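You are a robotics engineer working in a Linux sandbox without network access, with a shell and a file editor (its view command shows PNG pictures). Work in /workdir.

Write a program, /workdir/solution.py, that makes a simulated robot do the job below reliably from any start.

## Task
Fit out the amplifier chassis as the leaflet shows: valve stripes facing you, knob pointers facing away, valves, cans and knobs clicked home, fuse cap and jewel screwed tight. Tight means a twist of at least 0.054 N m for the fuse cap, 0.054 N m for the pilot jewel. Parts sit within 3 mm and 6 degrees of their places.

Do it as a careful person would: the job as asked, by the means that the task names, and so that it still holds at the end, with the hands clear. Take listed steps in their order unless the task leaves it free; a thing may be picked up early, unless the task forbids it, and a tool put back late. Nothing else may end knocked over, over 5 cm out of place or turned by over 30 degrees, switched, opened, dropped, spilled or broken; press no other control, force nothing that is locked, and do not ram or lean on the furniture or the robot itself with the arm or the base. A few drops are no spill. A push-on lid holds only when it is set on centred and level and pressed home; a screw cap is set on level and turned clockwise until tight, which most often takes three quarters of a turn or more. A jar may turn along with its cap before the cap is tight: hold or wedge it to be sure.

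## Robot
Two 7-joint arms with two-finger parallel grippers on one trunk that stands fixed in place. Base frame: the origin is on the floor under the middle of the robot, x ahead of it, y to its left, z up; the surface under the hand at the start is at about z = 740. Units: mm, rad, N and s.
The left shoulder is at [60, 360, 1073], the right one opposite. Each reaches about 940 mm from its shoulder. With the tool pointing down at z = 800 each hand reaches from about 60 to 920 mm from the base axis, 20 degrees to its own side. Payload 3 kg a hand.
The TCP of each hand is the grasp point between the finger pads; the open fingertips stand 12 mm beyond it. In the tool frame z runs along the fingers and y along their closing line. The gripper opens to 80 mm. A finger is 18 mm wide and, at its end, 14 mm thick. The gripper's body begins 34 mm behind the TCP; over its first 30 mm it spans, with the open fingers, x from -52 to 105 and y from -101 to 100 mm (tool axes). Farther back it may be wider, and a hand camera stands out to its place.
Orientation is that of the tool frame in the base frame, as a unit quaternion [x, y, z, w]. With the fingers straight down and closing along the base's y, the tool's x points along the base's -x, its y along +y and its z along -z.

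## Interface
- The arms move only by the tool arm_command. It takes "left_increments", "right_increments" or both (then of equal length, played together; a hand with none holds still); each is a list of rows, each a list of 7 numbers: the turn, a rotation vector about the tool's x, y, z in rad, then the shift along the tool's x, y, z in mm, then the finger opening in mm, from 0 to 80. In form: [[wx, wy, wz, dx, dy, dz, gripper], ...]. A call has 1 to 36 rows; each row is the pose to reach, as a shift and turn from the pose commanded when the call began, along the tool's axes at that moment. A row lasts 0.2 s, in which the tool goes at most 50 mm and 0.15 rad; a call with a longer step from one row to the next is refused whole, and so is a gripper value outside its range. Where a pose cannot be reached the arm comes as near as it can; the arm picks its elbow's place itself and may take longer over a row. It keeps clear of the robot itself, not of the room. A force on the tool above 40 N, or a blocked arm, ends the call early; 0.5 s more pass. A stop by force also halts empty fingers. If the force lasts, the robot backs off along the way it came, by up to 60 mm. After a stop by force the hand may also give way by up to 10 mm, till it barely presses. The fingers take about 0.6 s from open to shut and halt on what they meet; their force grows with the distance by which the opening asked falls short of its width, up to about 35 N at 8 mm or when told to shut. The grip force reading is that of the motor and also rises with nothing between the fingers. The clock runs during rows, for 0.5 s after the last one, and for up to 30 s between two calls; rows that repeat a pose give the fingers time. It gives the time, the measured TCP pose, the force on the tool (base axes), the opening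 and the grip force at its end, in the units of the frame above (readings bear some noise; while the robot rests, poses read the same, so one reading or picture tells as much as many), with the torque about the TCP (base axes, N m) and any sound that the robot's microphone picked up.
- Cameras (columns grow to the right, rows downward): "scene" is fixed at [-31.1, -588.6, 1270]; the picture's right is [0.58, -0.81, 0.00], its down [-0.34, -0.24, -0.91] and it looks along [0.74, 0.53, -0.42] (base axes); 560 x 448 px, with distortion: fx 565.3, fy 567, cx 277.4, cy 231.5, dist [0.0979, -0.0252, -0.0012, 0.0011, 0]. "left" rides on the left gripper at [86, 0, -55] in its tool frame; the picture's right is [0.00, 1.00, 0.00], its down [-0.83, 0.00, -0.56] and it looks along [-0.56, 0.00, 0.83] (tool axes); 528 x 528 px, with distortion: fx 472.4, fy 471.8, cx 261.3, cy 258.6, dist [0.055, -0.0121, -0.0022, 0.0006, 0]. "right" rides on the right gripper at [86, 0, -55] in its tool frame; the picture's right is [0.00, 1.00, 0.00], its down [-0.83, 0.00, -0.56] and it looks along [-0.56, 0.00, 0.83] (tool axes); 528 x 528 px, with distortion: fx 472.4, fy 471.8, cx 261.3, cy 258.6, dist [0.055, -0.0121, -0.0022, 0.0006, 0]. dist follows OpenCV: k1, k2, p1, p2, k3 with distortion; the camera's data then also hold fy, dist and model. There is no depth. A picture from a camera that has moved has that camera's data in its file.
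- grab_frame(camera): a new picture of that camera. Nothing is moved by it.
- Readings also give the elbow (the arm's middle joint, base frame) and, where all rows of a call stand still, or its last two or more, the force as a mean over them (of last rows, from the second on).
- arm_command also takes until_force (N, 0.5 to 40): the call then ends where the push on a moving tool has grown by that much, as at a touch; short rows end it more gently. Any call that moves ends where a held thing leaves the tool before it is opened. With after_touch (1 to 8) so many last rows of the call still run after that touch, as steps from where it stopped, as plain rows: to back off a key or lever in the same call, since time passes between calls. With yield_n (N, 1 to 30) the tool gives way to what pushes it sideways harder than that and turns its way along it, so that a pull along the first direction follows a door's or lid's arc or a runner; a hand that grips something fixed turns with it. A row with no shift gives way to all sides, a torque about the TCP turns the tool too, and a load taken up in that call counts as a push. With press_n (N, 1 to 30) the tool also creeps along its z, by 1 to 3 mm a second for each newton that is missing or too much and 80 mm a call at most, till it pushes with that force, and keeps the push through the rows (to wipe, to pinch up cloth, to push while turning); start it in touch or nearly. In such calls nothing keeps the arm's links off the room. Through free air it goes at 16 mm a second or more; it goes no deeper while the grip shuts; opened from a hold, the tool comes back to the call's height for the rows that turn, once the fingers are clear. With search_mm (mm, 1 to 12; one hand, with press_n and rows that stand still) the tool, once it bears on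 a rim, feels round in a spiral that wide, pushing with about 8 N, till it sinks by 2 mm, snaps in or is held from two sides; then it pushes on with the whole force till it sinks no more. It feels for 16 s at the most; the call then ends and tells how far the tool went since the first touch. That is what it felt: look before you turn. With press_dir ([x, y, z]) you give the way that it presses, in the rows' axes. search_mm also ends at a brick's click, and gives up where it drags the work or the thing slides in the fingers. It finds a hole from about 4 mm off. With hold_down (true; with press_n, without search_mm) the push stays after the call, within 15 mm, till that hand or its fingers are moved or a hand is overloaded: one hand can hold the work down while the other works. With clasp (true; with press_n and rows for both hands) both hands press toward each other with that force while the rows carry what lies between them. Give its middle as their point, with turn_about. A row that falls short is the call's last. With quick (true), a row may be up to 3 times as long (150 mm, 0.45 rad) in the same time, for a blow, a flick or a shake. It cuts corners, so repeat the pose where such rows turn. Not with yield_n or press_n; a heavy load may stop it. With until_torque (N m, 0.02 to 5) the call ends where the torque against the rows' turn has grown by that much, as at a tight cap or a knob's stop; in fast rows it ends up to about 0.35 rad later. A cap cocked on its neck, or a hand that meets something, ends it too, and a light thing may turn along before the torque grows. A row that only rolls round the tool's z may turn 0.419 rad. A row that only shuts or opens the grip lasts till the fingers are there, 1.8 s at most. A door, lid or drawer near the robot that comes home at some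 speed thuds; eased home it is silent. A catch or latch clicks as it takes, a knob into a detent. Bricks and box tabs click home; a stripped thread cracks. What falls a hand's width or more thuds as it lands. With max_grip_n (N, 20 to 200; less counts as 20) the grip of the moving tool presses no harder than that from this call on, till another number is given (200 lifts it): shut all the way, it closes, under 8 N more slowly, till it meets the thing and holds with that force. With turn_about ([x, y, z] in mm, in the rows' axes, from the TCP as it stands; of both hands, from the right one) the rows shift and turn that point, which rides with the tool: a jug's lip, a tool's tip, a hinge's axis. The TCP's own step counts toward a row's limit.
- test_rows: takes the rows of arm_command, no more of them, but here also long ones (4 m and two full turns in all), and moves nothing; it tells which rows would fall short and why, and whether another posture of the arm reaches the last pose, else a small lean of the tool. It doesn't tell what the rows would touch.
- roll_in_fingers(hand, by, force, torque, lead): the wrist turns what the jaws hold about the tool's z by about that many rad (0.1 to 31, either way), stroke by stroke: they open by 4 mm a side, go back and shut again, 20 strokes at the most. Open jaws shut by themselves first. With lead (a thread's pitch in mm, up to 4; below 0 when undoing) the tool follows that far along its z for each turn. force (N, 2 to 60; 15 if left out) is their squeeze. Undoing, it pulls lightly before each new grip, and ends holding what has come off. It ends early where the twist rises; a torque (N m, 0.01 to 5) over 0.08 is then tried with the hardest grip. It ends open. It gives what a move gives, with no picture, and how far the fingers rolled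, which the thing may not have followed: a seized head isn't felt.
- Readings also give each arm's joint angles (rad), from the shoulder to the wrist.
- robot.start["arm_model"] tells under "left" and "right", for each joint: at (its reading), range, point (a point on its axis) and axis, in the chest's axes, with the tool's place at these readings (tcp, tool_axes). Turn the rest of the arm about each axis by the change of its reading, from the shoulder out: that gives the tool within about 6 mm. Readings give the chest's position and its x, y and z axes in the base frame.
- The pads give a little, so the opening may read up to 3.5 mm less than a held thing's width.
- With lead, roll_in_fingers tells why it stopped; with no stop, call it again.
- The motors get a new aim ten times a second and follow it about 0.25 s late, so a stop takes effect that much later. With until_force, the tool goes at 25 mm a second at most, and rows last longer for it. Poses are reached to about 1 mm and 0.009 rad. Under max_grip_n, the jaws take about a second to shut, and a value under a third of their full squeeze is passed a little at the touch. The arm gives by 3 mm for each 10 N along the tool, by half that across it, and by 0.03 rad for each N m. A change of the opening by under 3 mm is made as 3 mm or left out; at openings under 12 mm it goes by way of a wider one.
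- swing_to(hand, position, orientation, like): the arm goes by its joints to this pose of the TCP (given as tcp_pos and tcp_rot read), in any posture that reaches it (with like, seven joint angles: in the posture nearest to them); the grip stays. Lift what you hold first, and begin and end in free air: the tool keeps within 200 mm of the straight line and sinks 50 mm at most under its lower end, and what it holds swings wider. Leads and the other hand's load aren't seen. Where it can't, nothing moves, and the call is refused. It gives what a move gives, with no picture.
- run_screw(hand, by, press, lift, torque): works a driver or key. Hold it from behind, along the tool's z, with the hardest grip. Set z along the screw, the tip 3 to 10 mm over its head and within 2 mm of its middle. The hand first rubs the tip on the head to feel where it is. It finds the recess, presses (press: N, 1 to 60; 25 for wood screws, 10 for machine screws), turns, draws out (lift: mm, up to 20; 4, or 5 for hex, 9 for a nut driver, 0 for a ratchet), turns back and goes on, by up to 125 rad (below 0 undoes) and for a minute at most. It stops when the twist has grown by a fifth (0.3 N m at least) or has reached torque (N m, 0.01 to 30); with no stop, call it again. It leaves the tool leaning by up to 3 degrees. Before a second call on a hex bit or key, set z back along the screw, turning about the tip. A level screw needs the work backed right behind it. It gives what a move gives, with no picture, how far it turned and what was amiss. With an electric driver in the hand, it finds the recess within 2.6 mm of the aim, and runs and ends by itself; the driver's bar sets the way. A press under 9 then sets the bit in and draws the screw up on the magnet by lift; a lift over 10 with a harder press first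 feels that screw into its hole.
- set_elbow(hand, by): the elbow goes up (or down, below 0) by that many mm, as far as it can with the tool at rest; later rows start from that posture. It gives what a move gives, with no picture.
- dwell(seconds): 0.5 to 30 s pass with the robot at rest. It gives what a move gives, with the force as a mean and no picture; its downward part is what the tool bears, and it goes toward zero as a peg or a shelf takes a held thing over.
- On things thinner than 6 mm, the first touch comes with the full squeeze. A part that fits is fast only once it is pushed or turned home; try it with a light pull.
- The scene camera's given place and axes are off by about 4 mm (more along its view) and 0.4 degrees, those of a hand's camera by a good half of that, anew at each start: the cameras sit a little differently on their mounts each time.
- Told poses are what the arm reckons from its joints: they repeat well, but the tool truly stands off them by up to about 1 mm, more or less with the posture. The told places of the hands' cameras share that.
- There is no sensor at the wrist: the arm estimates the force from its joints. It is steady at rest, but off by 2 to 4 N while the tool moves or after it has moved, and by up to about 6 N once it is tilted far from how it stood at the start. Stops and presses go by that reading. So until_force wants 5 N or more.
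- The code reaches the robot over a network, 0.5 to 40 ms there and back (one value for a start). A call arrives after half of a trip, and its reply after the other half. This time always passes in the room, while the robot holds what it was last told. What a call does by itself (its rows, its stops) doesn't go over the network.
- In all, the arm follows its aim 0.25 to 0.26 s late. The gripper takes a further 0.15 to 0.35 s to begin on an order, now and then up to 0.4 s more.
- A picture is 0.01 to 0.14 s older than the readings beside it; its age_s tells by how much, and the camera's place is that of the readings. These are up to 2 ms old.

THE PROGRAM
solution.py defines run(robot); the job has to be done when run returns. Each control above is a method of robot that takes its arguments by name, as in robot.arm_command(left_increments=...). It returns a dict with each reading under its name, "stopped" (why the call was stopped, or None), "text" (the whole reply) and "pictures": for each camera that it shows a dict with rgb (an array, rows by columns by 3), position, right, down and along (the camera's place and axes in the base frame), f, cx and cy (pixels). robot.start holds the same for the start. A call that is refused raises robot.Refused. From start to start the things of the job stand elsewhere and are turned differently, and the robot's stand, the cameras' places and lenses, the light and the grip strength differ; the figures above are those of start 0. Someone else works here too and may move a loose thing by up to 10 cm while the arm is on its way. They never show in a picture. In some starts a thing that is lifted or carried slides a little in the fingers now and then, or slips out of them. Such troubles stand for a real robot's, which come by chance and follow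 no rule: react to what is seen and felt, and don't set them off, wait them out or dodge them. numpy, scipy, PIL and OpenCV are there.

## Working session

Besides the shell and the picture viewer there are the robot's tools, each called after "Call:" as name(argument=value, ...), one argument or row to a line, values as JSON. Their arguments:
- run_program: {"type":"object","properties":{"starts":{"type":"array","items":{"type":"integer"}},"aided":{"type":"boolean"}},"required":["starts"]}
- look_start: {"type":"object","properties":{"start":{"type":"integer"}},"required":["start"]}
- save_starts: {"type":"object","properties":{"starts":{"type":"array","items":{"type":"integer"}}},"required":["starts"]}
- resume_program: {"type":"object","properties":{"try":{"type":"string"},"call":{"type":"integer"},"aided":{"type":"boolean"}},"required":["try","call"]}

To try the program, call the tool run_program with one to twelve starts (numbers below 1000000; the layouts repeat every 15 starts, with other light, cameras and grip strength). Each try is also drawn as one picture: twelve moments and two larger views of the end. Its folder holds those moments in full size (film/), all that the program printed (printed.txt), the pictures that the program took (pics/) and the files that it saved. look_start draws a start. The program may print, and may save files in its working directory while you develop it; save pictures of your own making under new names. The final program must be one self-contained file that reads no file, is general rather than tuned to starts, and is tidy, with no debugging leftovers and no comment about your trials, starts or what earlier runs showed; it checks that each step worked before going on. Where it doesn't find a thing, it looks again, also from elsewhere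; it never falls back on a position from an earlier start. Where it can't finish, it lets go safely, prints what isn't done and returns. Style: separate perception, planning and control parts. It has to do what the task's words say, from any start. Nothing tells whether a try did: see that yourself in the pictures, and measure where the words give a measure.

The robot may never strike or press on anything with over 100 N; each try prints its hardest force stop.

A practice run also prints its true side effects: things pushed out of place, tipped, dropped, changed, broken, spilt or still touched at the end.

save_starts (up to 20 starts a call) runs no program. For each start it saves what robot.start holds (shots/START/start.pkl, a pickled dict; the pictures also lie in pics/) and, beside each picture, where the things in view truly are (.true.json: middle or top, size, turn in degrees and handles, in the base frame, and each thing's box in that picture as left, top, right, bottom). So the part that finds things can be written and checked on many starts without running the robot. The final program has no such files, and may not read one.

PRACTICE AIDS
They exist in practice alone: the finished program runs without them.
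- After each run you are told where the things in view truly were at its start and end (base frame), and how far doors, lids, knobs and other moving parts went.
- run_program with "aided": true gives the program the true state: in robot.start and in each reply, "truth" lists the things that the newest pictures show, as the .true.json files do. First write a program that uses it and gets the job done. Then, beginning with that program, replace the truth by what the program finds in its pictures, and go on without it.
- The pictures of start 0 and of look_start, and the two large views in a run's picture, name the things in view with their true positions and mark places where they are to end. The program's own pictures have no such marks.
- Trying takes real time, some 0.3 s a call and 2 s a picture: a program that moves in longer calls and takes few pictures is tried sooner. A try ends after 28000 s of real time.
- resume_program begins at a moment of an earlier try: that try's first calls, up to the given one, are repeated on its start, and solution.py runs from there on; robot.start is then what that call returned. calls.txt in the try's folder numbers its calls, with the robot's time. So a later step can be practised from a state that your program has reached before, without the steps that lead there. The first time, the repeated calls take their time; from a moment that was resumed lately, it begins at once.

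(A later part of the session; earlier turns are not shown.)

```bash
cd /workdir/dev && cat src/70_task.py && cat src/32_fit.py
```

```text
# =============================================================================
# The job
# =============================================================================

class Job:
    """Fits one part after the other, and gets over what goes wrong on the way."""

    MOST_STEPS = 36

    def __init__(self, bench):
        self.bench, self.scene, self.hands = bench, bench.scene, Hands(bench)
        self.fitter = Fitter(self.hands)
        self.surveys, self.unfound = 0, self.scene.missing()
        self.setbacks = 0       # steps that have failed in the present grip

    @property
    def holder(self):
        return next((arm for arm in self.bench.arms if arm.part), None)

    def plan_pick(self, part, routes):
        return plan_pick(self.bench.arms, part, self.scene.obstacles(part), routes.effort)

    def fetch(self, routes):
        """Picks up the handiest part for a seat, or drags one to where that can be done."""
        parts = [part for part in self.scene.loose if part.kind is routes.kind]
        if not parts or self.scene.missing() > self.unfound:
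            self.surveys += 1
            self.bench.survey(15 * (self.surveys % 3))
            self.unfound = self.scene.missing()
            return
        picks = [pick for pick in (self.plan_pick(part, routes) for part in parts) if pick]
        pick = min(picks, key=lambda pick: pick.cost, default=None)
        part = pick.part if pick else parts[0]
        arm = pick.arm if pick else min(self.bench.arms, key=lambda arm: length(arm.chain.points[0] - part.middle))
        part = self.bench.inspect(arm, part)
        TRUTH(self.bench, part)  #D
        pick = self.plan_pick(part, routes)
        print('PICK', pick and (pick.arm.side, GRIP(inverse(pick.grasp)), pick.opening, 'cost %.1f effort %.1f' % (pick.cost, pick.effort)))  #D
        if pick is None or pick.cost - 1.2 * pick.effort > 9:
            drag = plan_drag(self.bench.arms, part, self.scene.obstacles(part))
            print('DRAG', drag and (drag[0].side, origin(drag[1]), origin(drag[2])))  #D
            if drag:
                self.hands.drag(*drag)
                part.pose = shift(*0.7 * (origin(drag[2]) - origin(drag[1]))) @ part.pose
                return
        if pick is None:
            raise Trouble(f"the {part.kind.name} cannot be got at")
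        self.hands.pick_up(pick)

    def step(self, seat, routes):
        """Does what brings a part nearer to its seat; a grip that keeps failing is given up."""
        arm = self.holder
        if arm is None:
            return self.fetch(routes)
        if self.setbacks < 2 and (arm.part.marked or seat.kind not in MARKED):
            seating = plan_seating(arm, seat, arm.part.grip, self.scene.around(seat))
            if seating:
                return self.fitter.install(arm, seat, *seating)
        if self.setbacks < 4 and routes.by_hand:
            visits = routes.visits(self.bench.other(arm), inverse(arm.part.grip))[0]
            if len(visits):
                return self.hands.hand_over(arm, visits)
        self.hands.set_down(arm, routes.effort)

    def fit(self, seat):
        """Tells whether the seat got its part."""
        print('=====', seat)  #D
        for arm in self.bench.arms:
            arm.failed.clear()
        routes = Routes(self.bench.arms, seat, self.scene.around(seat))
        for _ in range(self.MOST_STEPS):
            holder = self.holder
            try:
                self.step(seat, routes)
            except Trouble as trouble:
                print(f"{seat}: {trouble}")
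                self.setbacks += 1
            if self.holder is None or self.holder is not holder:
                self.setbacks = 0
            if seat in self.scene.fitted:
                return True
            if OVERTIME(): return False  #D
        return False

    def finish(self):
        """Puts down what is still held, and takes both hands away."""
        for arm in self.bench.arms:
            try:
                if arm.part:
                    self.hands.set_down(arm)
                self.bench.park(arm)
            except Trouble as trouble:
                print(trouble)


def run(robot):
    bench = Bench(robot)
    try:
        bench.explore()
    except Trouble as trouble:
        print(f"Nothing was fitted: {trouble}.")
        return
    job = Job(bench)
    SHOW(bench)  #D
    for seat in SEATS:
        if SKIP(seat): continue  #D
        if not job.fit(seat):
            GIVE_UP(job, seat)  #D
            break
    job.finish()
    missing = [str(seat) for seat in SEATS if seat not in bench.scene.fitted]
    print("Not done: " + ", ".join(missing) if missing else "All parts are fitted.")


# =============================================================================
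# Perception: fitting the shape of a part to pictures
# =============================================================================

def contour(kind, eye):
    """Edges of a part as seen from a point in its frame: points, tangents, weights and styles."""
    bearing, distance = np.degrees(np.arctan2(eye[1], eye[0])), np.hypot(eye[0], eye[1]) + 1e-6
    pieces = []
    for r0, s0, r1, s1, weight in kind.sides:
        count = max(int(np.hypot(r1 - r0, s1 - s0) / 2.2), 2)
        along = (np.arange(count) + 0.7) / (count + 0.4)
        radii, heights = r0 + along * (r1 - r0), s0 + along * (s1 - s0)
        cosine = (radii + (r0 - r1) / (s1 - s0) * (heights - eye[2])) / distance
        for side in (-1, 1):
            outward = circle(1, bearing + side * np.degrees(np.arccos(np.clip(cosine, -1, 1))))
            pieces.append((outward * radii[:, None] + Z * heights[:, None], unit(outward * (r1 - r0) + Z * (s1 - s0)),
                           weight * (abs(cosine) < 1), np.full(count, STEP)))
    for radius, height, weight, style in kind.rims:
        angles = np.linspace(-180, 180, max(int(radius * 2.6), 16), endpoint=False)
        near = abs(angles) < 80 if style else np.ones(len(angles))
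        pieces.append((circle(radius, bearing + angles) + Z * height, circle(1, bearing + angles + 90),
                       weight * near, np.full(len(angles), style)))
    points, tangents, weights, styles = (np.concatenate(column) for column in zip(*pieces))
    weights = weights * length(np.cross(tangents, unit(points - eye)))
    keep = weights > 0.1
    for solid in kind.opaque:
        keep &= ~solid.blocks(eye, points)
    return points[keep], tangents[keep], weights[keep], styles[keep]


class EdgeMatch:
    """For each edge point of a part, the contrast in one view along a line across it."""

    def __init__(self, kind, pose, view, span, grain, others):
        points, tangents, weights, styles = contour(kind, apply(inverse(pose), view.eye))
        shown = view.shows(apply(pose, points), others)
        self.view, self.points, self.expected = view, points[shown], weights[shown]
        self.scale = view.focal[0] / length(apply(pose, kind.middle) - view.eye)
        world = apply(pose, self.points)
        self.pixels = view.project(world)
        along = unit(view.project(world + tangents[shown] @ pose[:3, :3].T * 0.3) - self.pixels)
        self.normals = along[:, ::-1] * [1, -1]
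        width, reach = float(np.clip(grain * self.scale, 0.7, 3.0)), max(span * self.scale, 1.6)
        self.offsets = np.linspace(-reach, reach, 2 * int(np.clip(2 * reach / width, 6, 24)) + 1)
        self.contrast = self.measure(along, styles[shown], width)
        self.strength = self.contrast / (self.contrast + 0.12)
        self.found, self.weights = self.nearest_edges()

    def measure(self, along, styles, width):
        image = self.view.smooth(width * 0.8)
        centres = self.pixels[:, None] + self.offsets[:, None] * self.normals[:, None]

        def colours(across):
            spots = centres + across * self.normals[:, None]
            return (lookup(image, spots + along[:, None] * 0.6 * self.scale)
                    + lookup(image, spots - along[:, None] * 0.6 * self.scale)) / 2

        before, after = colours(-width), colours(width)
        level = (before + after).mean(-1) / 2 + 25
        hues = [np.diff(np.log(side + 12), axis=-1) * [1.7, 1.0] for side in (before, after)]
        contrast = np.hypot((after - before).mean(-1) / level, length(hues[1] - hues[0]))
        if styles.any():
            flank = max(1.6, 1.1 * self.scale)
            middle, sign = colours(0).mean(-1), styles[:, None]
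            rise = [sign * (middle - colours(side * flank).mean(-1)) for side in (-1, 1)]
            line = np.maximum(0.7 * np.minimum(*rise) + 0.3 * np.maximum(*rise), 0) * 1.6 / level
            contrast = np.where(sign != 0, line, contrast)
        return contrast

    def nearest_edges(self):
        """For each point the offset (pixels) of the likeliest edge, and how much it counts."""
        contrast, offsets = self.contrast, self.offsets
        peak = (contrast[:, 1:-1] >= contrast[:, :-2]) & (contrast[:, 1:-1] > contrast[:, 2:])
        merit = peak * self.strength[:, 1:-1] * np.exp(-1.2 * (offsets[1:-1] / offsets[-1]) ** 2)
        rows, best = np.arange(len(merit)), merit.argmax(1) + 1
        a, b, c = (contrast[rows, best + i] for i in (-1, 0, 1))
        fine = np.clip((a - c) / (2 * np.minimum(a - 2 * b + c, -1e-9)), -1, 1)
        weights = self.expected * self.strength[rows, best] * (merit.max(1, initial=0) > 0)
        return offsets[best] + fine * (offsets[1] - offsets[0]), weights

    def moved(self, poses):
        """How far (pixels) the edge points lie along their lines, for a pose or a stack."""
        return np.sum((self.view.project(apply(poses, self.points)) - self.pixels) * self.normals, -1)

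    def misfit(self, poses):
        """Distances (mm) of the edge points from their edges."""
        return (self.moved(poses) - self.found) / self.scale

    def votes(self, shifts):
        """How much edge the points meet when they move along their lines by rows of pixels."""
        ridges = self.strength - 0.6 * ndimage.uniform_filter1d(self.strength, 9, axis=1)
        columns = np.clip(np.round((shifts - self.offsets[0]) / (self.offsets[1] - self.offsets[0])), 0, len(self.offsets) - 1)
        return ridges[np.arange(len(ridges)), columns.astype(int)] @ self.expected


def match_edges(kind, pose, views, span, grain, others):
    matches = [EdgeMatch(kind, pose, view, span, grain, others) for view in views]
    return [match for match in matches if len(match.points) > 5]


def search_edges(kind, pose, views, about, ranges, others=()):
    """The pose, among those on a grid of shifts and turns in a frame, that meets the most edges."""
    steps = np.stack(grid(*ranges), -1)
    used = np.flatnonzero(np.ptp(steps, axis=0) > 0)
    probes = about @ nudge(np.eye(6)[used] * 0.1) @ inverse(about) @ pose
    matches = match_edges(kind, pose, views, 1.4 * abs(steps[:, :3]).max(), 0.9, others)
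    if not matches:
        return pose
    votes = sum(match.votes(steps[:, used] @ match.moved(probes) / 0.1) for match in matches)
    votes = votes * (1 - 0.04 * np.sum((steps[:, used] / abs(steps[:, used]).max(0)) ** 2, 1))
    return about @ nudge(steps[votes.argmax()]) @ inverse(about) @ pose


def near_to(pose, kind, spread, tilt):
    """A prior: the part's middle lies within spread (mm, for x, y, z) and its axis within tilt of a pose."""
    def misfit(poses):
        moved = (apply(poses, kind.middle) - apply(pose, kind.middle)) / spread
        return np.concatenate([moved, (axis(poses) - axis(pose)) / np.radians(tilt)], -1)
    return misfit


def fit_edges(kind, pose, views, prior, spans=(2.5, 1.4, 0.8), others=()):
    """The pose that lays a part's edges on those of the views, and how well they agree (0 to 1)."""
    centre = shift(*kind.middle)
    probes = centre @ nudge(np.r_[np.zeros((1, 6)), np.eye(6)[:5] * 0.05]) @ inverse(centre)
    for span in spans:
        matches = match_edges(kind, pose, views, span, span / 5, others)
        if not matches:
            return pose, 0.0
        tolerance = np.concatenate([np.full(len(m.points), max(span / 3.5, 0.5 / m.scale)) for m in matches])
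        weights = np.concatenate([m.weights for m in matches])
        for _ in range(4):
            errors = np.concatenate([m.misfit(pose @ probes) for m in matches], 1) / tolerance
            trust = weights / (1 + errors[0] ** 2) ** 2
            errors = np.c_[errors * np.sqrt(trust / 3), prior(pose @ probes)]
            slopes = (errors[1:] - errors[0]).T / 0.05
            step = np.linalg.solve(slopes.T @ slopes + 1e-3 * np.eye(5), -slopes.T @ errors[0])
            pose = pose @ centre @ nudge([*step, 0]) @ inverse(centre)
    agreement = sum(m.weights @ np.exp(-(m.misfit(pose) / max(0.6, 0.9 / m.scale)) ** 2) for m in matches)
    return pose, agreement / sum(m.expected.sum() for m in matches)


def held_at(grip):
    """The point of a part's axis that lies between the pads, in the part's frame."""
    return apply(inverse(grip), Z * PAD_MIDDLE) * Z


def squared(grip):
    """The nearest grip in which the part lies square to the pads and midway between them."""
    station = held_at(grip)
    return frame_along(axis(grip) * [1, 0, 1], grip[:3, 0], apply(grip, station) * [1, 0, 1]) @ shift(*-station)


def between_pads(kind, tool, grip):
    """A prior: the part lies near a grip and between the pads, square to them unless the grip is clearly skewed."""
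    loose, station, skewed = near_to(tool @ grip, kind, 4.0, 8.0), held_at(grip), abs(axis(grip)[1]) > 0.04
    skew, aside, askew = (axis(grip)[1], 1.5, 3.8) if skewed else (0.0, 0.3, 0.8)

    def misfit(poses):
        local = inverse(tool) @ poses
        return np.c_[loose(poses), apply(local, station)[:, 1] / aside, (axis(local)[:, 1] - skew) / np.radians(askew)]
    return misfit


def fit_near_grip(kind, tool, grip, views):
    """The grip in which views show a held part, within some mm of a guess, and the agreement.

    A single view tells the distance of a short piece poorly: that is kept as guessed, unless the part has clearly moved."""
    shifts, swings = np.linspace(-6, 6, 13), np.linspace(-9, 9, 11)
    pose = search_edges(kind, tool @ grip, views, tool @ shift(z=PAD_MIDDLE), (shifts, [0], shifts, [0], swings, [0]))
    held = between_pads(kind, tool, inverse(tool) @ pose)
    pose, agreement = fit_edges(kind, pose, views, held, (2.0, 1.2, 0.7))
    view, *further = views
    edges = contour(kind, apply(inverse(pose), view.eye))[0]
    edges = edges[view.shows(apply(pose, edges))]
    if further or len(edges) < 6:
        return inverse(tool) @ pose, agreement * bool(further)
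    sight, station = unit(apply(pose, edges.mean(0)) - view.eye), held_at(grip)
    moved = apply(pose, station) - apply(tool @ grip, station)
    seen_within, expected_within = 0.5 if np.ptp(edges[:, 2]) > 50 else 2.0, 0.8 + length(np.cross(moved, sight))
    pose = shift(*-sight * (moved @ sight) / (1 + (expected_within / seen_within) ** 2)) @ pose
    depth = apply(pose, station) @ sight

    def prior(poses):
        return np.c_[held(poses), (apply(poses, station) @ sight - depth) / 0.1]

    return inverse(tool) @ fit_edges(kind, pose, views, prior, (1.0, 0.6))[0], agreement


def fit_in_hand(kind, tool, grip, views):
    """The grip in which views show a held part, and the agreement.

    If the expected grip agrees poorly, those into which the part may have slid are tried: more of them with two views."""
    expected = fit_near_grip(kind, tool, grip, views)
    poor, widest, skews = (0.45, 45, (-14, -7, 0, 7, 14)) if len(views) > 1 else (0.26, 30, [0])
    if expected[1] > poor:
        return expected
    swing, slide, skew = grid(np.arange(-widest, widest + 1, 15), (-14, 0, 14), skews)
    about, square = shift(z=PAD_MIDDLE), squared(grip)
    guesses = about @ turn(Y, swing) @ turn(np.cross(Y, axis(square)), skew) @ inverse(about) @ square @ shift(z=slide)
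    slid = max((fit_near_grip(kind, tool, guess, views) for guess in guesses), key=lambda fit: fit[1])
    return slid if slid[1] > expected[1] + 0.1 / len(views) ** 1.5 else expected


def track(kind, pose, view, others=()):
    """The pose of a part in a new view, a few mm at most from the expected one, and the agreement."""
    shifts = np.linspace(-3, 3, 13)
    about = frame(view.pose[:3, :3], apply(pose, kind.middle))
    pose = search_edges(kind, pose, [view], about, (shifts, shifts, [0], [0], [0], [0]), others)
    return fit_edges(kind, pose, [view], near_to(pose, kind, 1.0, 1.5), (1.6, 1.0, 0.6), others)
```

```bash
cd /workdir/dev && cat src/00_head.py src/20_model.py src/50_control.py src/55_bench.py
```

```text
"""Fits out the valve amplifier chassis in the order of its leaflet.

The hand cameras are calibrated on the chassis, the loose parts are found by
fitting their shapes to the pictures, and each part is brought into a grip from
above (by passing it from hand to hand, or by standing it up) before it is
pressed or screwed home.  Lengths are in mm, angles in degrees unless they are
joint angles, and a pose is a 4 x 4 matrix; most functions also take stacks.
"""
import itertools
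from dataclasses import dataclass, field
from functools import cache, cached_property

import cv2
import numpy as np
from scipy import ndimage
from scipy.optimize import least_squares
from scipy.spatial.transform import Rotation


# =============================================================================
# The hand, the chassis and the parts
# =============================================================================

PAD_MIDDLE = 3.0        # along the tool's z, from the TCP
WIDE_OPEN = 80.0
FLIP = turn(X, 180)
CAMERA = frame_along((-0.562, 0, 0.827), Y, (86, 0, -55))
HAND_BODY = [
    Solid.box((-20, -102, -105), (20, 102, -34)),
    Solid.box((-52, -16, -76), (-30, 16, -40)),
    Solid(shift(93, 0, -63) @ turn(Y, -34), (13, 13, 13)),
    Solid(shift(53, 0, -79) @ turn(Y, -23), (32, 5, 5)),
    Solid.box((-24, -96, -150), (24, 96, -105)),
    Solid.rod(45, -260, -112),
]
HAND_POINTS = np.concatenate([bunched(s.surface(12 if i < 4 else 30)) for i, s in enumerate(HAND_BODY)])


def fingers(opening):
    """The solids of both fingers, in the tool frame."""
    half = opening / 2
    steps = ((9, 0, 15, -7, 12), (10, 8, 21, -17, -7), (11, 6, 27, -34, -17))
    return [Solid.box((-x, side * (half + inner), top), (x, side * (half + outer), tip))
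            for side in (-1, 1) for x, inner, outer, top, tip in steps]


# The chassis frame has its origin in the middle of the deck; x points away from the user, y to the left.
MAT_LEVEL, TABLE_LEVEL = -53.0, -65.0
TABLE_HEIGHT = 740.0
SOCKET_TOP, DECK_PRINT = 14.0, -1.2
POWER_SOCKETS = [(62, 84), (62, 28), (62, -28), (62, -84)]
PREAMP_SOCKETS = [(-10, 140), (-10, 60)]
RECTIFIER_SOCKET = (-10, -56)
SOCKETS = POWER_SOCKETS + PREAMP_SOCKETS + [RECTIFIER_SOCKET]
SHAFTS = [(-72, 155), (-72, 97), (-72, 39), (-72, -19)]
FUSE_HOLDER, LAMP = (-10, -150), (-72, -150)
RINGS = [(114, 255), (42, 255), (-30, 255), (-102, 255), (42, 327), (-30, 327), (-102, 327)]
FUSE_STAND = (31, -245)
TABLE_EDGE = -203.0
TABLE = Solid.box((TABLE_EDGE, -1500, -110), (600, 1500, TABLE_LEVEL))
MAT = Solid.box((-172, -380, TABLE_LEVEL), (358, 380, MAT_LEVEL))
CHASSIS = [Solid.box((-102, -195, MAT_LEVEL), (98, 195, DECK_PRINT))] + [
    Solid.box((x0, side * y0, 0), (x1, side * y1, top))
    for side in (-1, 1) for x0, x1, y0, y1, top in ((46, 77, 123, 187, 65), (32, 92, 130, 180, 58))]
LEAFLET = Solid(shift(156, 0, MAT_LEVEL) @ turn(Y, 27) @ shift(40, 0, 150), (40, 209, 152))
STANDS = [Solid.rod(17.5, MAT_LEVEL, -37, *ring) for ring in RINGS] + [Solid.rod(8, MAT_LEVEL, -41, *FUSE_STAND)]
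FITTINGS = ([Solid.rod(17, 0, SOCKET_TOP, *socket) for socket in SOCKETS]
            + [Solid.rod(3, 0, 14, *shaft) for shaft in SHAFTS]
            + [Solid.rod(10, 0, 18, *FUSE_HOLDER), Solid.rod(10, 0, 16, *LAMP)])
FIXTURES = [TABLE, MAT, LEAFLET, *CHASSIS, *STANDS, *FITTINGS]
SUPPORTS = [TABLE, MAT, CHASSIS[0]]


def ground_level(points):
    """The height of the table, the mat or the deck under some points."""
    levels = [np.where(np.all(abs(points - origin(s.pose))[..., :2] < s.half[:2], -1), origin(s.pose)[2] + s.half[2], TABLE_LEVEL)
              for s in SUPPORTS]
    return np.max(levels, 0)


@dataclass(eq=False)
class Kind:
    """The shape of a part: turned round its z axis, with its bottom at the origin and its mark on +x."""
    name: str
    length: float
    width: float
    body: list          # solids that it takes up
    opaque: list        # solids that hide its own edges
    sides: list         # (radius, height, radius, height, weight) of the lines of its outline
    rims: list          # (radius, height, weight, style) of its circular edges
    paint: list         # (radius, lowest, highest, colour, radius of the outline, weight) of its coloured bands
    crown: float        # the height at which it is held from above
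    waists: tuple       # the heights at which it may be held from the side
    family: str = "small"

    def __post_init__(self):
        self.points = bunched(np.concatenate([solid.surface(6) for solid in self.body]))
        self.middle = Z * self.length / 2
        self.profile = np.array([(s.half[0], origin(s.pose)[2] + height) for s in self.body
                                 for height in np.linspace(-s.half[2], s.half[2], int(s.half[2] / 2.5) + 2)])

    def lowest_line(self, poses):
        """Points along the underside of the part."""
        down = unit(axis(poses) * axis(poses)[..., 2:] - Z)
        return (origin(poses)[..., None, :] + self.profile[:, 1:] * axis(poses)[..., None, :]
                + self.profile[:, :1] * down[..., None, :])


STEP, BRIGHT_LINE, DARK_LINE = 0, 1, -1
BASE_RADIUS, BASE_BOTTOM, BASE_TOP = 15.82, 14.9, 33.6


def valve(name, size, glass, colour):
    shoulder, mica = size - 11.1, glass - 1.8
    return Kind(
        name, size, 2 * max(glass, BASE_RADIUS),
        body=[Solid.rod(10, 0, BASE_BOTTOM), Solid.rod(BASE_RADIUS, BASE_BOTTOM, BASE_TOP),
              Solid.rod(glass, BASE_TOP, size - 6), Solid.rod(glass - 5, size - 6, size)],
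        opaque=[Solid.rod(BASE_RADIUS - 0.4, BASE_BOTTOM + 0.3, BASE_TOP - 0.3), Solid.rod(7, 45, size - 17),
                Solid.rod(mica - 1, 45.5, 46.5), Solid.rod(mica - 1, size - 18, size - 17), Solid.rod(8, 3, BASE_BOTTOM),
                Solid.rod(glass - 2, shoulder + 0.5, size - 5), Solid.rod(glass - 0.4, shoulder + 0.2, shoulder + 1)],
        sides=[(BASE_RADIUS, BASE_BOTTOM, BASE_RADIUS, BASE_TOP, 2.0), (glass, 40, glass, shoulder, 0.4),
               (glass - 0.2, shoulder, glass - 3.4, size - 4.5, 0.4), (glass - 3.4, size - 4.5, 6, size - 1, 0.4)],
        rims=[(BASE_RADIUS, BASE_BOTTOM, 1.5, STEP), (BASE_RADIUS, BASE_TOP, 0.8, STEP), (glass, shoulder, 0.8, STEP),
              (mica, 46.5, 0.8, BRIGHT_LINE), (mica, size - 17.3, 0.8, BRIGHT_LINE)],
        paint=[(BASE_RADIUS, BASE_BOTTOM, BASE_TOP, colour, BASE_RADIUS, 2.0), (glass - 3, 46, size - 3, "grey", glass, 1.0),
               (6, 2, 11, "grey", 10, 0.0)],
        crown=size - (19 if size > 80 else 15), waists=(24, 18, 31, *np.arange(38.0, size - 10, 7)), family="valve")


def drum(name, size, radius, colour, crown, waists, chamfer=0.0, rims=(), family="small"):
    top = size - chamfer
    return Kind(name, size, 2 * radius, body=[Solid.rod(radius, 0, size)],
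                opaque=[Solid.rod(radius - 0.3, 0.2, top - 0.2), Solid.rod(radius - chamfer - 0.3, 0.2, size - 0.2)],
                sides=[(radius, 0, radius, top, 1.0)],
                rims=[(radius, 0, 1.0, STEP), (radius - 0.7 * chamfer, size, 1.0, STEP), *rims],
                paint=[(radius, 0, size, colour, radius, 1.0)], crown=crown, waists=waists, family=family)


POWER = valve("power valve", 106.0, 16.4, "dark")
RECTIFIER = valve("rectifier valve", 90.0, 16.4, "orange")
PREAMP = valve("preamp valve", 78.0, 14.35, "red")
CAN = drum("screening can", 84.6, 20.55, "grey", 68.0, (14, 7, 24, 34, 42.5, 51, 61, 71, 78), 0.3,
           [(20.55, 82.3, 0.8, DARK_LINE), (18.45, 0, 1.0, STEP), (6.8, 84.6, 1.5, STEP)], family="can")
KNOB = drum("pointer knob", 18.0, 11.15, "bright", 13.0, (9, 12, 6), 1.0, [(11.15, 14.0, 0.6, DARK_LINE)])
CAP = drum("fuse cap", 25.0, 10.15, "dark", 23.0, (12.5, 17), 0.8, [(10.15, 21.0, 0.6, DARK_LINE)])
FUSE = drum("mains fuse", 32.0, 3.0, "grey", 30.0, (16, 26), 0.0, [(3.0, 6.0, 2.0, STEP), (3.0, 26.0, 2.0, STEP)], family="fuse")
JEWEL = Kind("pilot jewel", 20.0, 19.7, body=[Solid.rod(9.9, 0, 12), Solid.rod(8, 12, 20)],
             opaque=[Solid.rod(9.5, 0.2, 11.6), Solid.rod(7, 11, 16), Solid.rod(3.6, 16, 19.8)],
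             sides=[(9.85, 0, 9.85, 12, 1.0), (8.9, 12, 7.5, 16.3, 1.0), (7.5, 16.3, 3.8, 20, 1.0)],
             rims=[(9.85, 0, 0.7, STEP), (8.9, 12, 1.0, STEP), (3.8, 20, 0.5, STEP)],
             paint=[(8, 12, 19, "red", 8.5, 1.0), (9.8, 0, 12, "grey", 9.8, 0.3)], crown=12.0, waists=(7, 10))
KINDS = [POWER, RECTIFIER, PREAMP, CAN, FUSE, JEWEL, CAP, KNOB]


MARKED = (POWER, RECTIFIER, PREAMP, KNOB)


CLICKED, DROPPED, SCREWED = "clicked", "dropped", "screwed"


@dataclass(eq=False)
class Seat:
    """Where a part is to end, and how it gets home."""
    kind: Kind
    pose: np.ndarray
    fastening: str
    entry: float        # how far above its end the part first meets the chassis
    catch: float        # how far above its end it comes to rest, at most, once it has found its way in
    play: float         # how far off centre it still finds its way in

    def __str__(self):
        return f"{self.kind.name} at ({origin(self.pose)[0]:.0f}, {origin(self.pose)[1]:.0f})"


FACING_USER = turn(Z, 180)
THREAD_PITCH = 1.5
VALVES = [(POWER, POWER_SOCKETS), (RECTIFIER, [RECTIFIER_SOCKET]), (PREAMP, PREAMP_SOCKETS)]
SEATS = ([Seat(kind, shift(x, y) @ FACING_USER, CLICKED, 14, 12.3, 1.3) for kind, sockets in VALVES for x, y in sockets]
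         + [Seat(CAN, shift(x, y), CLICKED, 78, 12, 1.3) for x, y in PREAMP_SOCKETS]
         + [Seat(FUSE, shift(*FUSE_HOLDER, -1), DROPPED, 19, 10, 0.7), Seat(JEWEL, shift(*LAMP, 3), SCREWED, 13, 6, 1.2),
            Seat(CAP, shift(*FUSE_HOLDER, 10.5), SCREWED, 21, 6, 1.2)]
         + [Seat(KNOB, shift(x, y, 1), CLICKED, 13, 10, 1.2) for x, y in SHAFTS])


# =============================================================================
# Control: one arm
# =============================================================================

class Trouble(Exception):
    """A step did not work out."""


class Lost(Trouble):
    """A part is not where it was thought to be."""


class Arm:
    """One arm with its gripper and camera."""

    MOST_ROWS = 36
    GIVE = 0.35         # mm by which the arm gives way to each newton along the tool

    def __init__(self, robot, side):
        self.robot, self.side, self.reading = robot, side, robot.start
        self.base, self.jaws, self.mount, self.mat_tone = np.eye(4), WIDE_OPEN, CAMERA, None
        self.chain, self.part, self.sounds = None, None, []
        self.failed = []        # poses at which steps for the present seat have gone wrong
        self.reckon_from(np.eye(4))

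    def reckon_from(self, place):
        """Makes this pose the origin of all poses that the arm takes and tells."""
        start = self.robot.start
        self.base = inverse(place) @ self.base
        chest = frame(np.array(start["chest axes"], float).T, start["chest position"])
        self.chain = Chain(start["arm_model"][self.side], self.base @ chest)

    def read(self, name):
        return np.array(self.reading[f"{self.side}_{name}"], float)

    @property
    def pose(self):
        return self.base @ frame(Rotation.from_quat(self.read("tcp_rot")).as_matrix(), self.read("tcp_pos"))

    @property
    def joints(self):
        return self.read("joint angles")

    @property
    def opening(self):
        return float(self.read("opening"))

    @property
    def force(self):
        return self.base[:3, :3] @ self.read("force")

    def send(self, control, **arguments):
        try:
            self.reading = control(**arguments)
        except self.robot.Refused as refusal:
            raise Trouble(f"a move of the {self.side} arm was refused: {refusal}") from refusal
        self.sounds += [line for line in self.reading["text"].splitlines() if line.startswith("heard")]
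        if self.part and not self.jaws and self.opening < 2.5:
            kind, self.part = self.part.kind, None
            raise Lost(f"the {kind.name} left the {self.side} hand")

    def raise_elbow(self):
        """Brings the elbow, which strays as the hand moves about, back to its highest place."""
        highest = self.chain.solve(self.pose[None], self.joints, rewind=False)[0][0]
        rise = np.diff(self.chain.forward(np.array([self.joints, highest]))[1][:, 3, 2])[0]
        if rise > 8:
            before, t0 = self.pose, self.reading.get("clock", 0)  #D
            self.send(self.robot.set_elbow, hand=self.side, by=float(rise + 5))
            print('elbow', self.side, 'rise %.0f' % rise, 'off', np.round(self.joints - highest, 2).tolist(), 'moved', np.round(gap(before, self.pose), 2).tolist())  #D

    def command(self, poses, **options):
        """Sends one row for each pose; tells whether all of them ran."""
        for first in range(0, len(poses), self.MOST_ROWS):
            chunk = poses[first:first + self.MOST_ROWS]
            steps = inverse(self.pose) @ chunk
            rows = np.c_[rotation_vector(steps), origin(steps), np.full(len(chunk), self.jaws)]
            self.send(self.robot.arm_command, **{f"{self.side}_increments": rows.tolist()}, **options)
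            distance, angle = gap(chunk[-1], self.pose)
            if self.reading["stopped"] or distance > 12 or angle > 4:
                return False
        return True

    def follow(self, path, speed=40.0, turn_speed=7.0, **options):
        """Goes through the poses of a path after its first, which is about where the tool is."""
        return self.command(paced(np.r_[[self.pose], path[1:]], speed, turn_speed), **options)

    def move(self, goal, speed=40.0, turn_speed=7.0, **options):
        return self.follow(np.array([self.pose, goal]), speed, turn_speed, **options)

    def reach(self, goal, speed=15.0, within=0.25):
        """Moves to a pose in free air, and trims what is left over."""
        for _ in range(3):
            distance, angle = gap(self.pose, goal)
            if (distance < within and angle < within) or not self.move(goal, speed, 5.0):
                break
        return gap(self.pose, goal)[0] < 2.5

    def feel(self, goal, force, speed=5.0):
        """Moves towards a pose until something is in the way, and tells how far short of it that was."""
        for _ in range(4):
            before = gap(self.pose, goal)[0]
            if self.move(goal, speed, until_force=force) or before - gap(self.pose, goal)[0] < 1.0:
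                break
        return gap(self.pose, goal)[0]

    def stay(self, rows=1, **options):
        return self.command(np.array([self.pose] * rows), **options)

    def set_jaws(self, opening, **options):
        self.jaws = float(min(opening, WIDE_OPEN))
        self.stay(**options)

    def press(self, force, path=None, **options):
        """Pushes straight down, standing or along a path, and then takes the load off again."""
        self.command(np.array([self.pose] * 8) if path is None else path, press_n=force, press_dir=(-self.pose[2, :3]).tolist(), **options)
        print('   pressing', self.force, np.round(self.read("wrist_torque"), 2).tolist())  #D
        self.move(shift(z=self.GIVE * np.clip(self.force[2], 0, force)) @ self.pose, 2.5, until_force=5)

    def picture(self):
        return self.robot.grab_frame(camera=self.side)["pictures"][self.side]


# =============================================================================
# Control: moving about the bench and looking at it
# =============================================================================

class Bench:
    """Both arms, and what they know of the things in front of them."""

    PARKS = {"left": shift(380, 560, 1050) @ turn(Y, 180), "right": shift(380, -480, 1050) @ turn(Y, 180)}
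    UNEXPLORED = [Solid.box((200, -2000, 0), (2000, 2000, 900)), Solid.box((640, -2000, 0), (2000, 2000, 1030))]
    OVERVIEWS = [(610, 60), (520, -80), (520, 200), (700, 200), (700, -80)]
    SURVEY = {"right": [(-150, -90), (-110, -310), (0, -340), (110, -310)],
              "left": [(-150, 110), (-110, 350), (10, 380), (120, 320)]}

    def __init__(self, robot):
        self.arms = [Arm(robot, side) for side in ("right", "left")]
        self.scene = None

    def other(self, arm):
        return self.arms[arm is self.arms[0]]

    def obstacles(self, arm, *without):
        return (self.scene.obstacles(*without) if self.scene else self.UNEXPLORED) + arm_solids(self.other(arm))

    def travel(self, arm, goals, costs=0.0, detour=True):
        """Takes a hand to the best of some poses to which there is a way, if need be by way of its parking place."""
        obstacles, goals = self.obstacles(arm), np.reshape(goals, (-1, 4, 4))
        for _ in range(3 if len(goals) else 0):
            arm.raise_elbow()
            joints, effort = postures(arm, goals, obstacles)
            order = np.argsort(effort + costs)[:min(np.isfinite(effort).sum(), 6)]
            way = next(filter(None, (plan_travel(arm, goals[i], joints[i], obstacles) for i in order)), None)
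            if way:
                path, room = way
                room = ndimage.minimum_filter1d(room, 3)[1:]
                if arm.follow(path, np.clip(1.3 * room, 7, 40), np.clip(0.4 * room, 3, 7)):
                    return arm.raise_elbow()
                print('travel short', arm.side, np.round(gap(path[-1], arm.pose)), np.round(arm.joints, 2).tolist())  #D
                if arm.reading["stopped"]:
                    raise Trouble(f"the {arm.side} arm was stopped on its way")
            if len(order) and detour and not self.parked(arm):
                print('detour', arm.side)  #D
                self.park(arm)
            elif not way:
                break
        if len(goals) == 1:
            arm.failed.append(goals[0])
        raise Trouble(f"the {arm.side} arm has no way to go")

    def parked(self, arm):
        return gap(arm.pose, arm.base @ self.PARKS[arm.side])[0] < 70

    def park(self, arm):
        if not self.parked(arm):
            yaws, rises = grid((0, -45, 45, -90, 90), (0, 60))
            places = shift(z=rises) @ arm.base @ self.PARKS[arm.side] @ turn(Z, yaws)
            self.travel(arm, places, abs(yaws) / 60 + rises / 60, detour=False)

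    def view(self, arm):
        hands = [solid.at(arm.pose) for solid in fingers(arm.opening)]
        other = self.other(arm)
        hands += hand_solids(other.pose, other.opening) + link_solids(other.chain, other.joints)
        return View(arm.picture(), arm.pose, arm.mount, hands, CHASSIS if self.scene else (), arm.mat_tone)

    def look(self, arm, target, distance, tilt=0.0, azimuth=180.0, roll=None, without=()):
        """A view of a target from about the wished side, in a list that is empty if the arm cannot get there."""
        goals, costs = plan_looks(arm, np.array(target, float), distance, tilt, azimuth, roll, self.obstacles(arm, *without))
        try:
            self.travel(arm, goals, costs)
        except Trouble:
            return []
        return [self.view(arm)]

    def find_chassis(self):
        """Makes the chassis the origin of all poses."""
        for arm, around in itertools.product(self.arms, self.OVERVIEWS):
            self.park(self.other(arm))
            for view in self.look(arm, (*around, TABLE_HEIGHT - TABLE_LEVEL), 450, 20, roll=0):
                chassis = find_chassis(view, around)
                if chassis is not None:
                    for each in self.arms:
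                        each.reckon_from(chassis)
                    self.scene = Scene()
                    return
        raise Trouble("the chassis is nowhere to be seen")

    def calibrate(self, arm):
        """Measures where the arm's camera sits on its hand, and where the chassis stands for this arm."""
        own = 1 if arm.side == "left" else -1
        angles = [(34, 180, 0), (34, 230, 50), (34, 130, -50), (8, 180, 0), (25, 180 - own * 90, -own * 90),
                  (12, 180 - own * 20, 180), (48, 180 - own * 20, -own * 20)]
        views = []
        for distance in (270, 320):
            for angle in angles:
                views += self.look(arm, (30, 20, SOCKET_TOP + 1), distance, *angle)
            found = calibrate(views, np.eye(4))
            if found:
                arm.mount = found[0]
                return arm.reckon_from(found[1])
        raise Trouble(f"the {arm.side} camera could not be calibrated")

    def survey_views(self, arm, tilt=0.0):
        self.park(self.other(arm))
        views = [view for spot in self.SURVEY[arm.side] for view in self.look(arm, (*spot, MAT_LEVEL + 1), 370, tilt)]
        if views and arm.mat_tone is None:
            arm.mat_tone = measure_mat_tone(views)
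        for view in views:
            view.mat_tone = arm.mat_tone
        return views

    def explore(self):
        """Finds the chassis, calibrates both arms on it, and finds the parts."""
        self.find_chassis()
        views = []
        for arm in self.arms:
            self.park(self.other(arm))
            self.calibrate(arm)
            views += self.survey_views(arm)
        self.scene.update(views, survey=True)

    def survey(self, tilt):
        self.scene.update([view for arm in self.arms for view in self.survey_views(arm, tilt)], survey=True)

    def inspect(self, arm, part):
        """Looks closely at a part from two sides, and returns it as it is then found."""
        self.park(self.other(arm))
        along = 90.0 if stands(part.pose) else heading(frame_along(Z, axis(part.pose), part.middle))
        side = along + (90 if part.kind.family == "valve" or stands(part.pose) else 0)
        distance = 140 + 0.4 * part.kind.length
        views = [view for azimuth in (side, side + 180) for view in self.look(arm, part.middle + 6 * Z, distance, 35, azimuth, without=[part])]
        if not views:
            raise Trouble(f"the {part.kind.name} cannot be looked at")
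        found = [fresh for fresh in self.scene.update(views) if fresh.kind is part.kind]
        if not found:
            found = self.look_around(arm, part)
        nearest = min(found, key=lambda fresh: length(fresh.middle - part.middle))
        if length(nearest.middle - part.middle) > 25:
            raise Trouble(f"the {part.kind.name} has been moved")
        nearest.read_mark(views)
        return nearest

    def look_around(self, arm, part):
        """Searches the surroundings of the place where a part was."""
        views = [view for azimuth in (130, 230) for view in self.look(arm, part.middle + 6 * Z, 320, 15, azimuth)]
        found = [fresh for fresh in self.scene.update(views) if fresh.kind is part.kind]
        if not found:
            raise Lost(f"the {part.kind.name} is not where it was")
        return found
```

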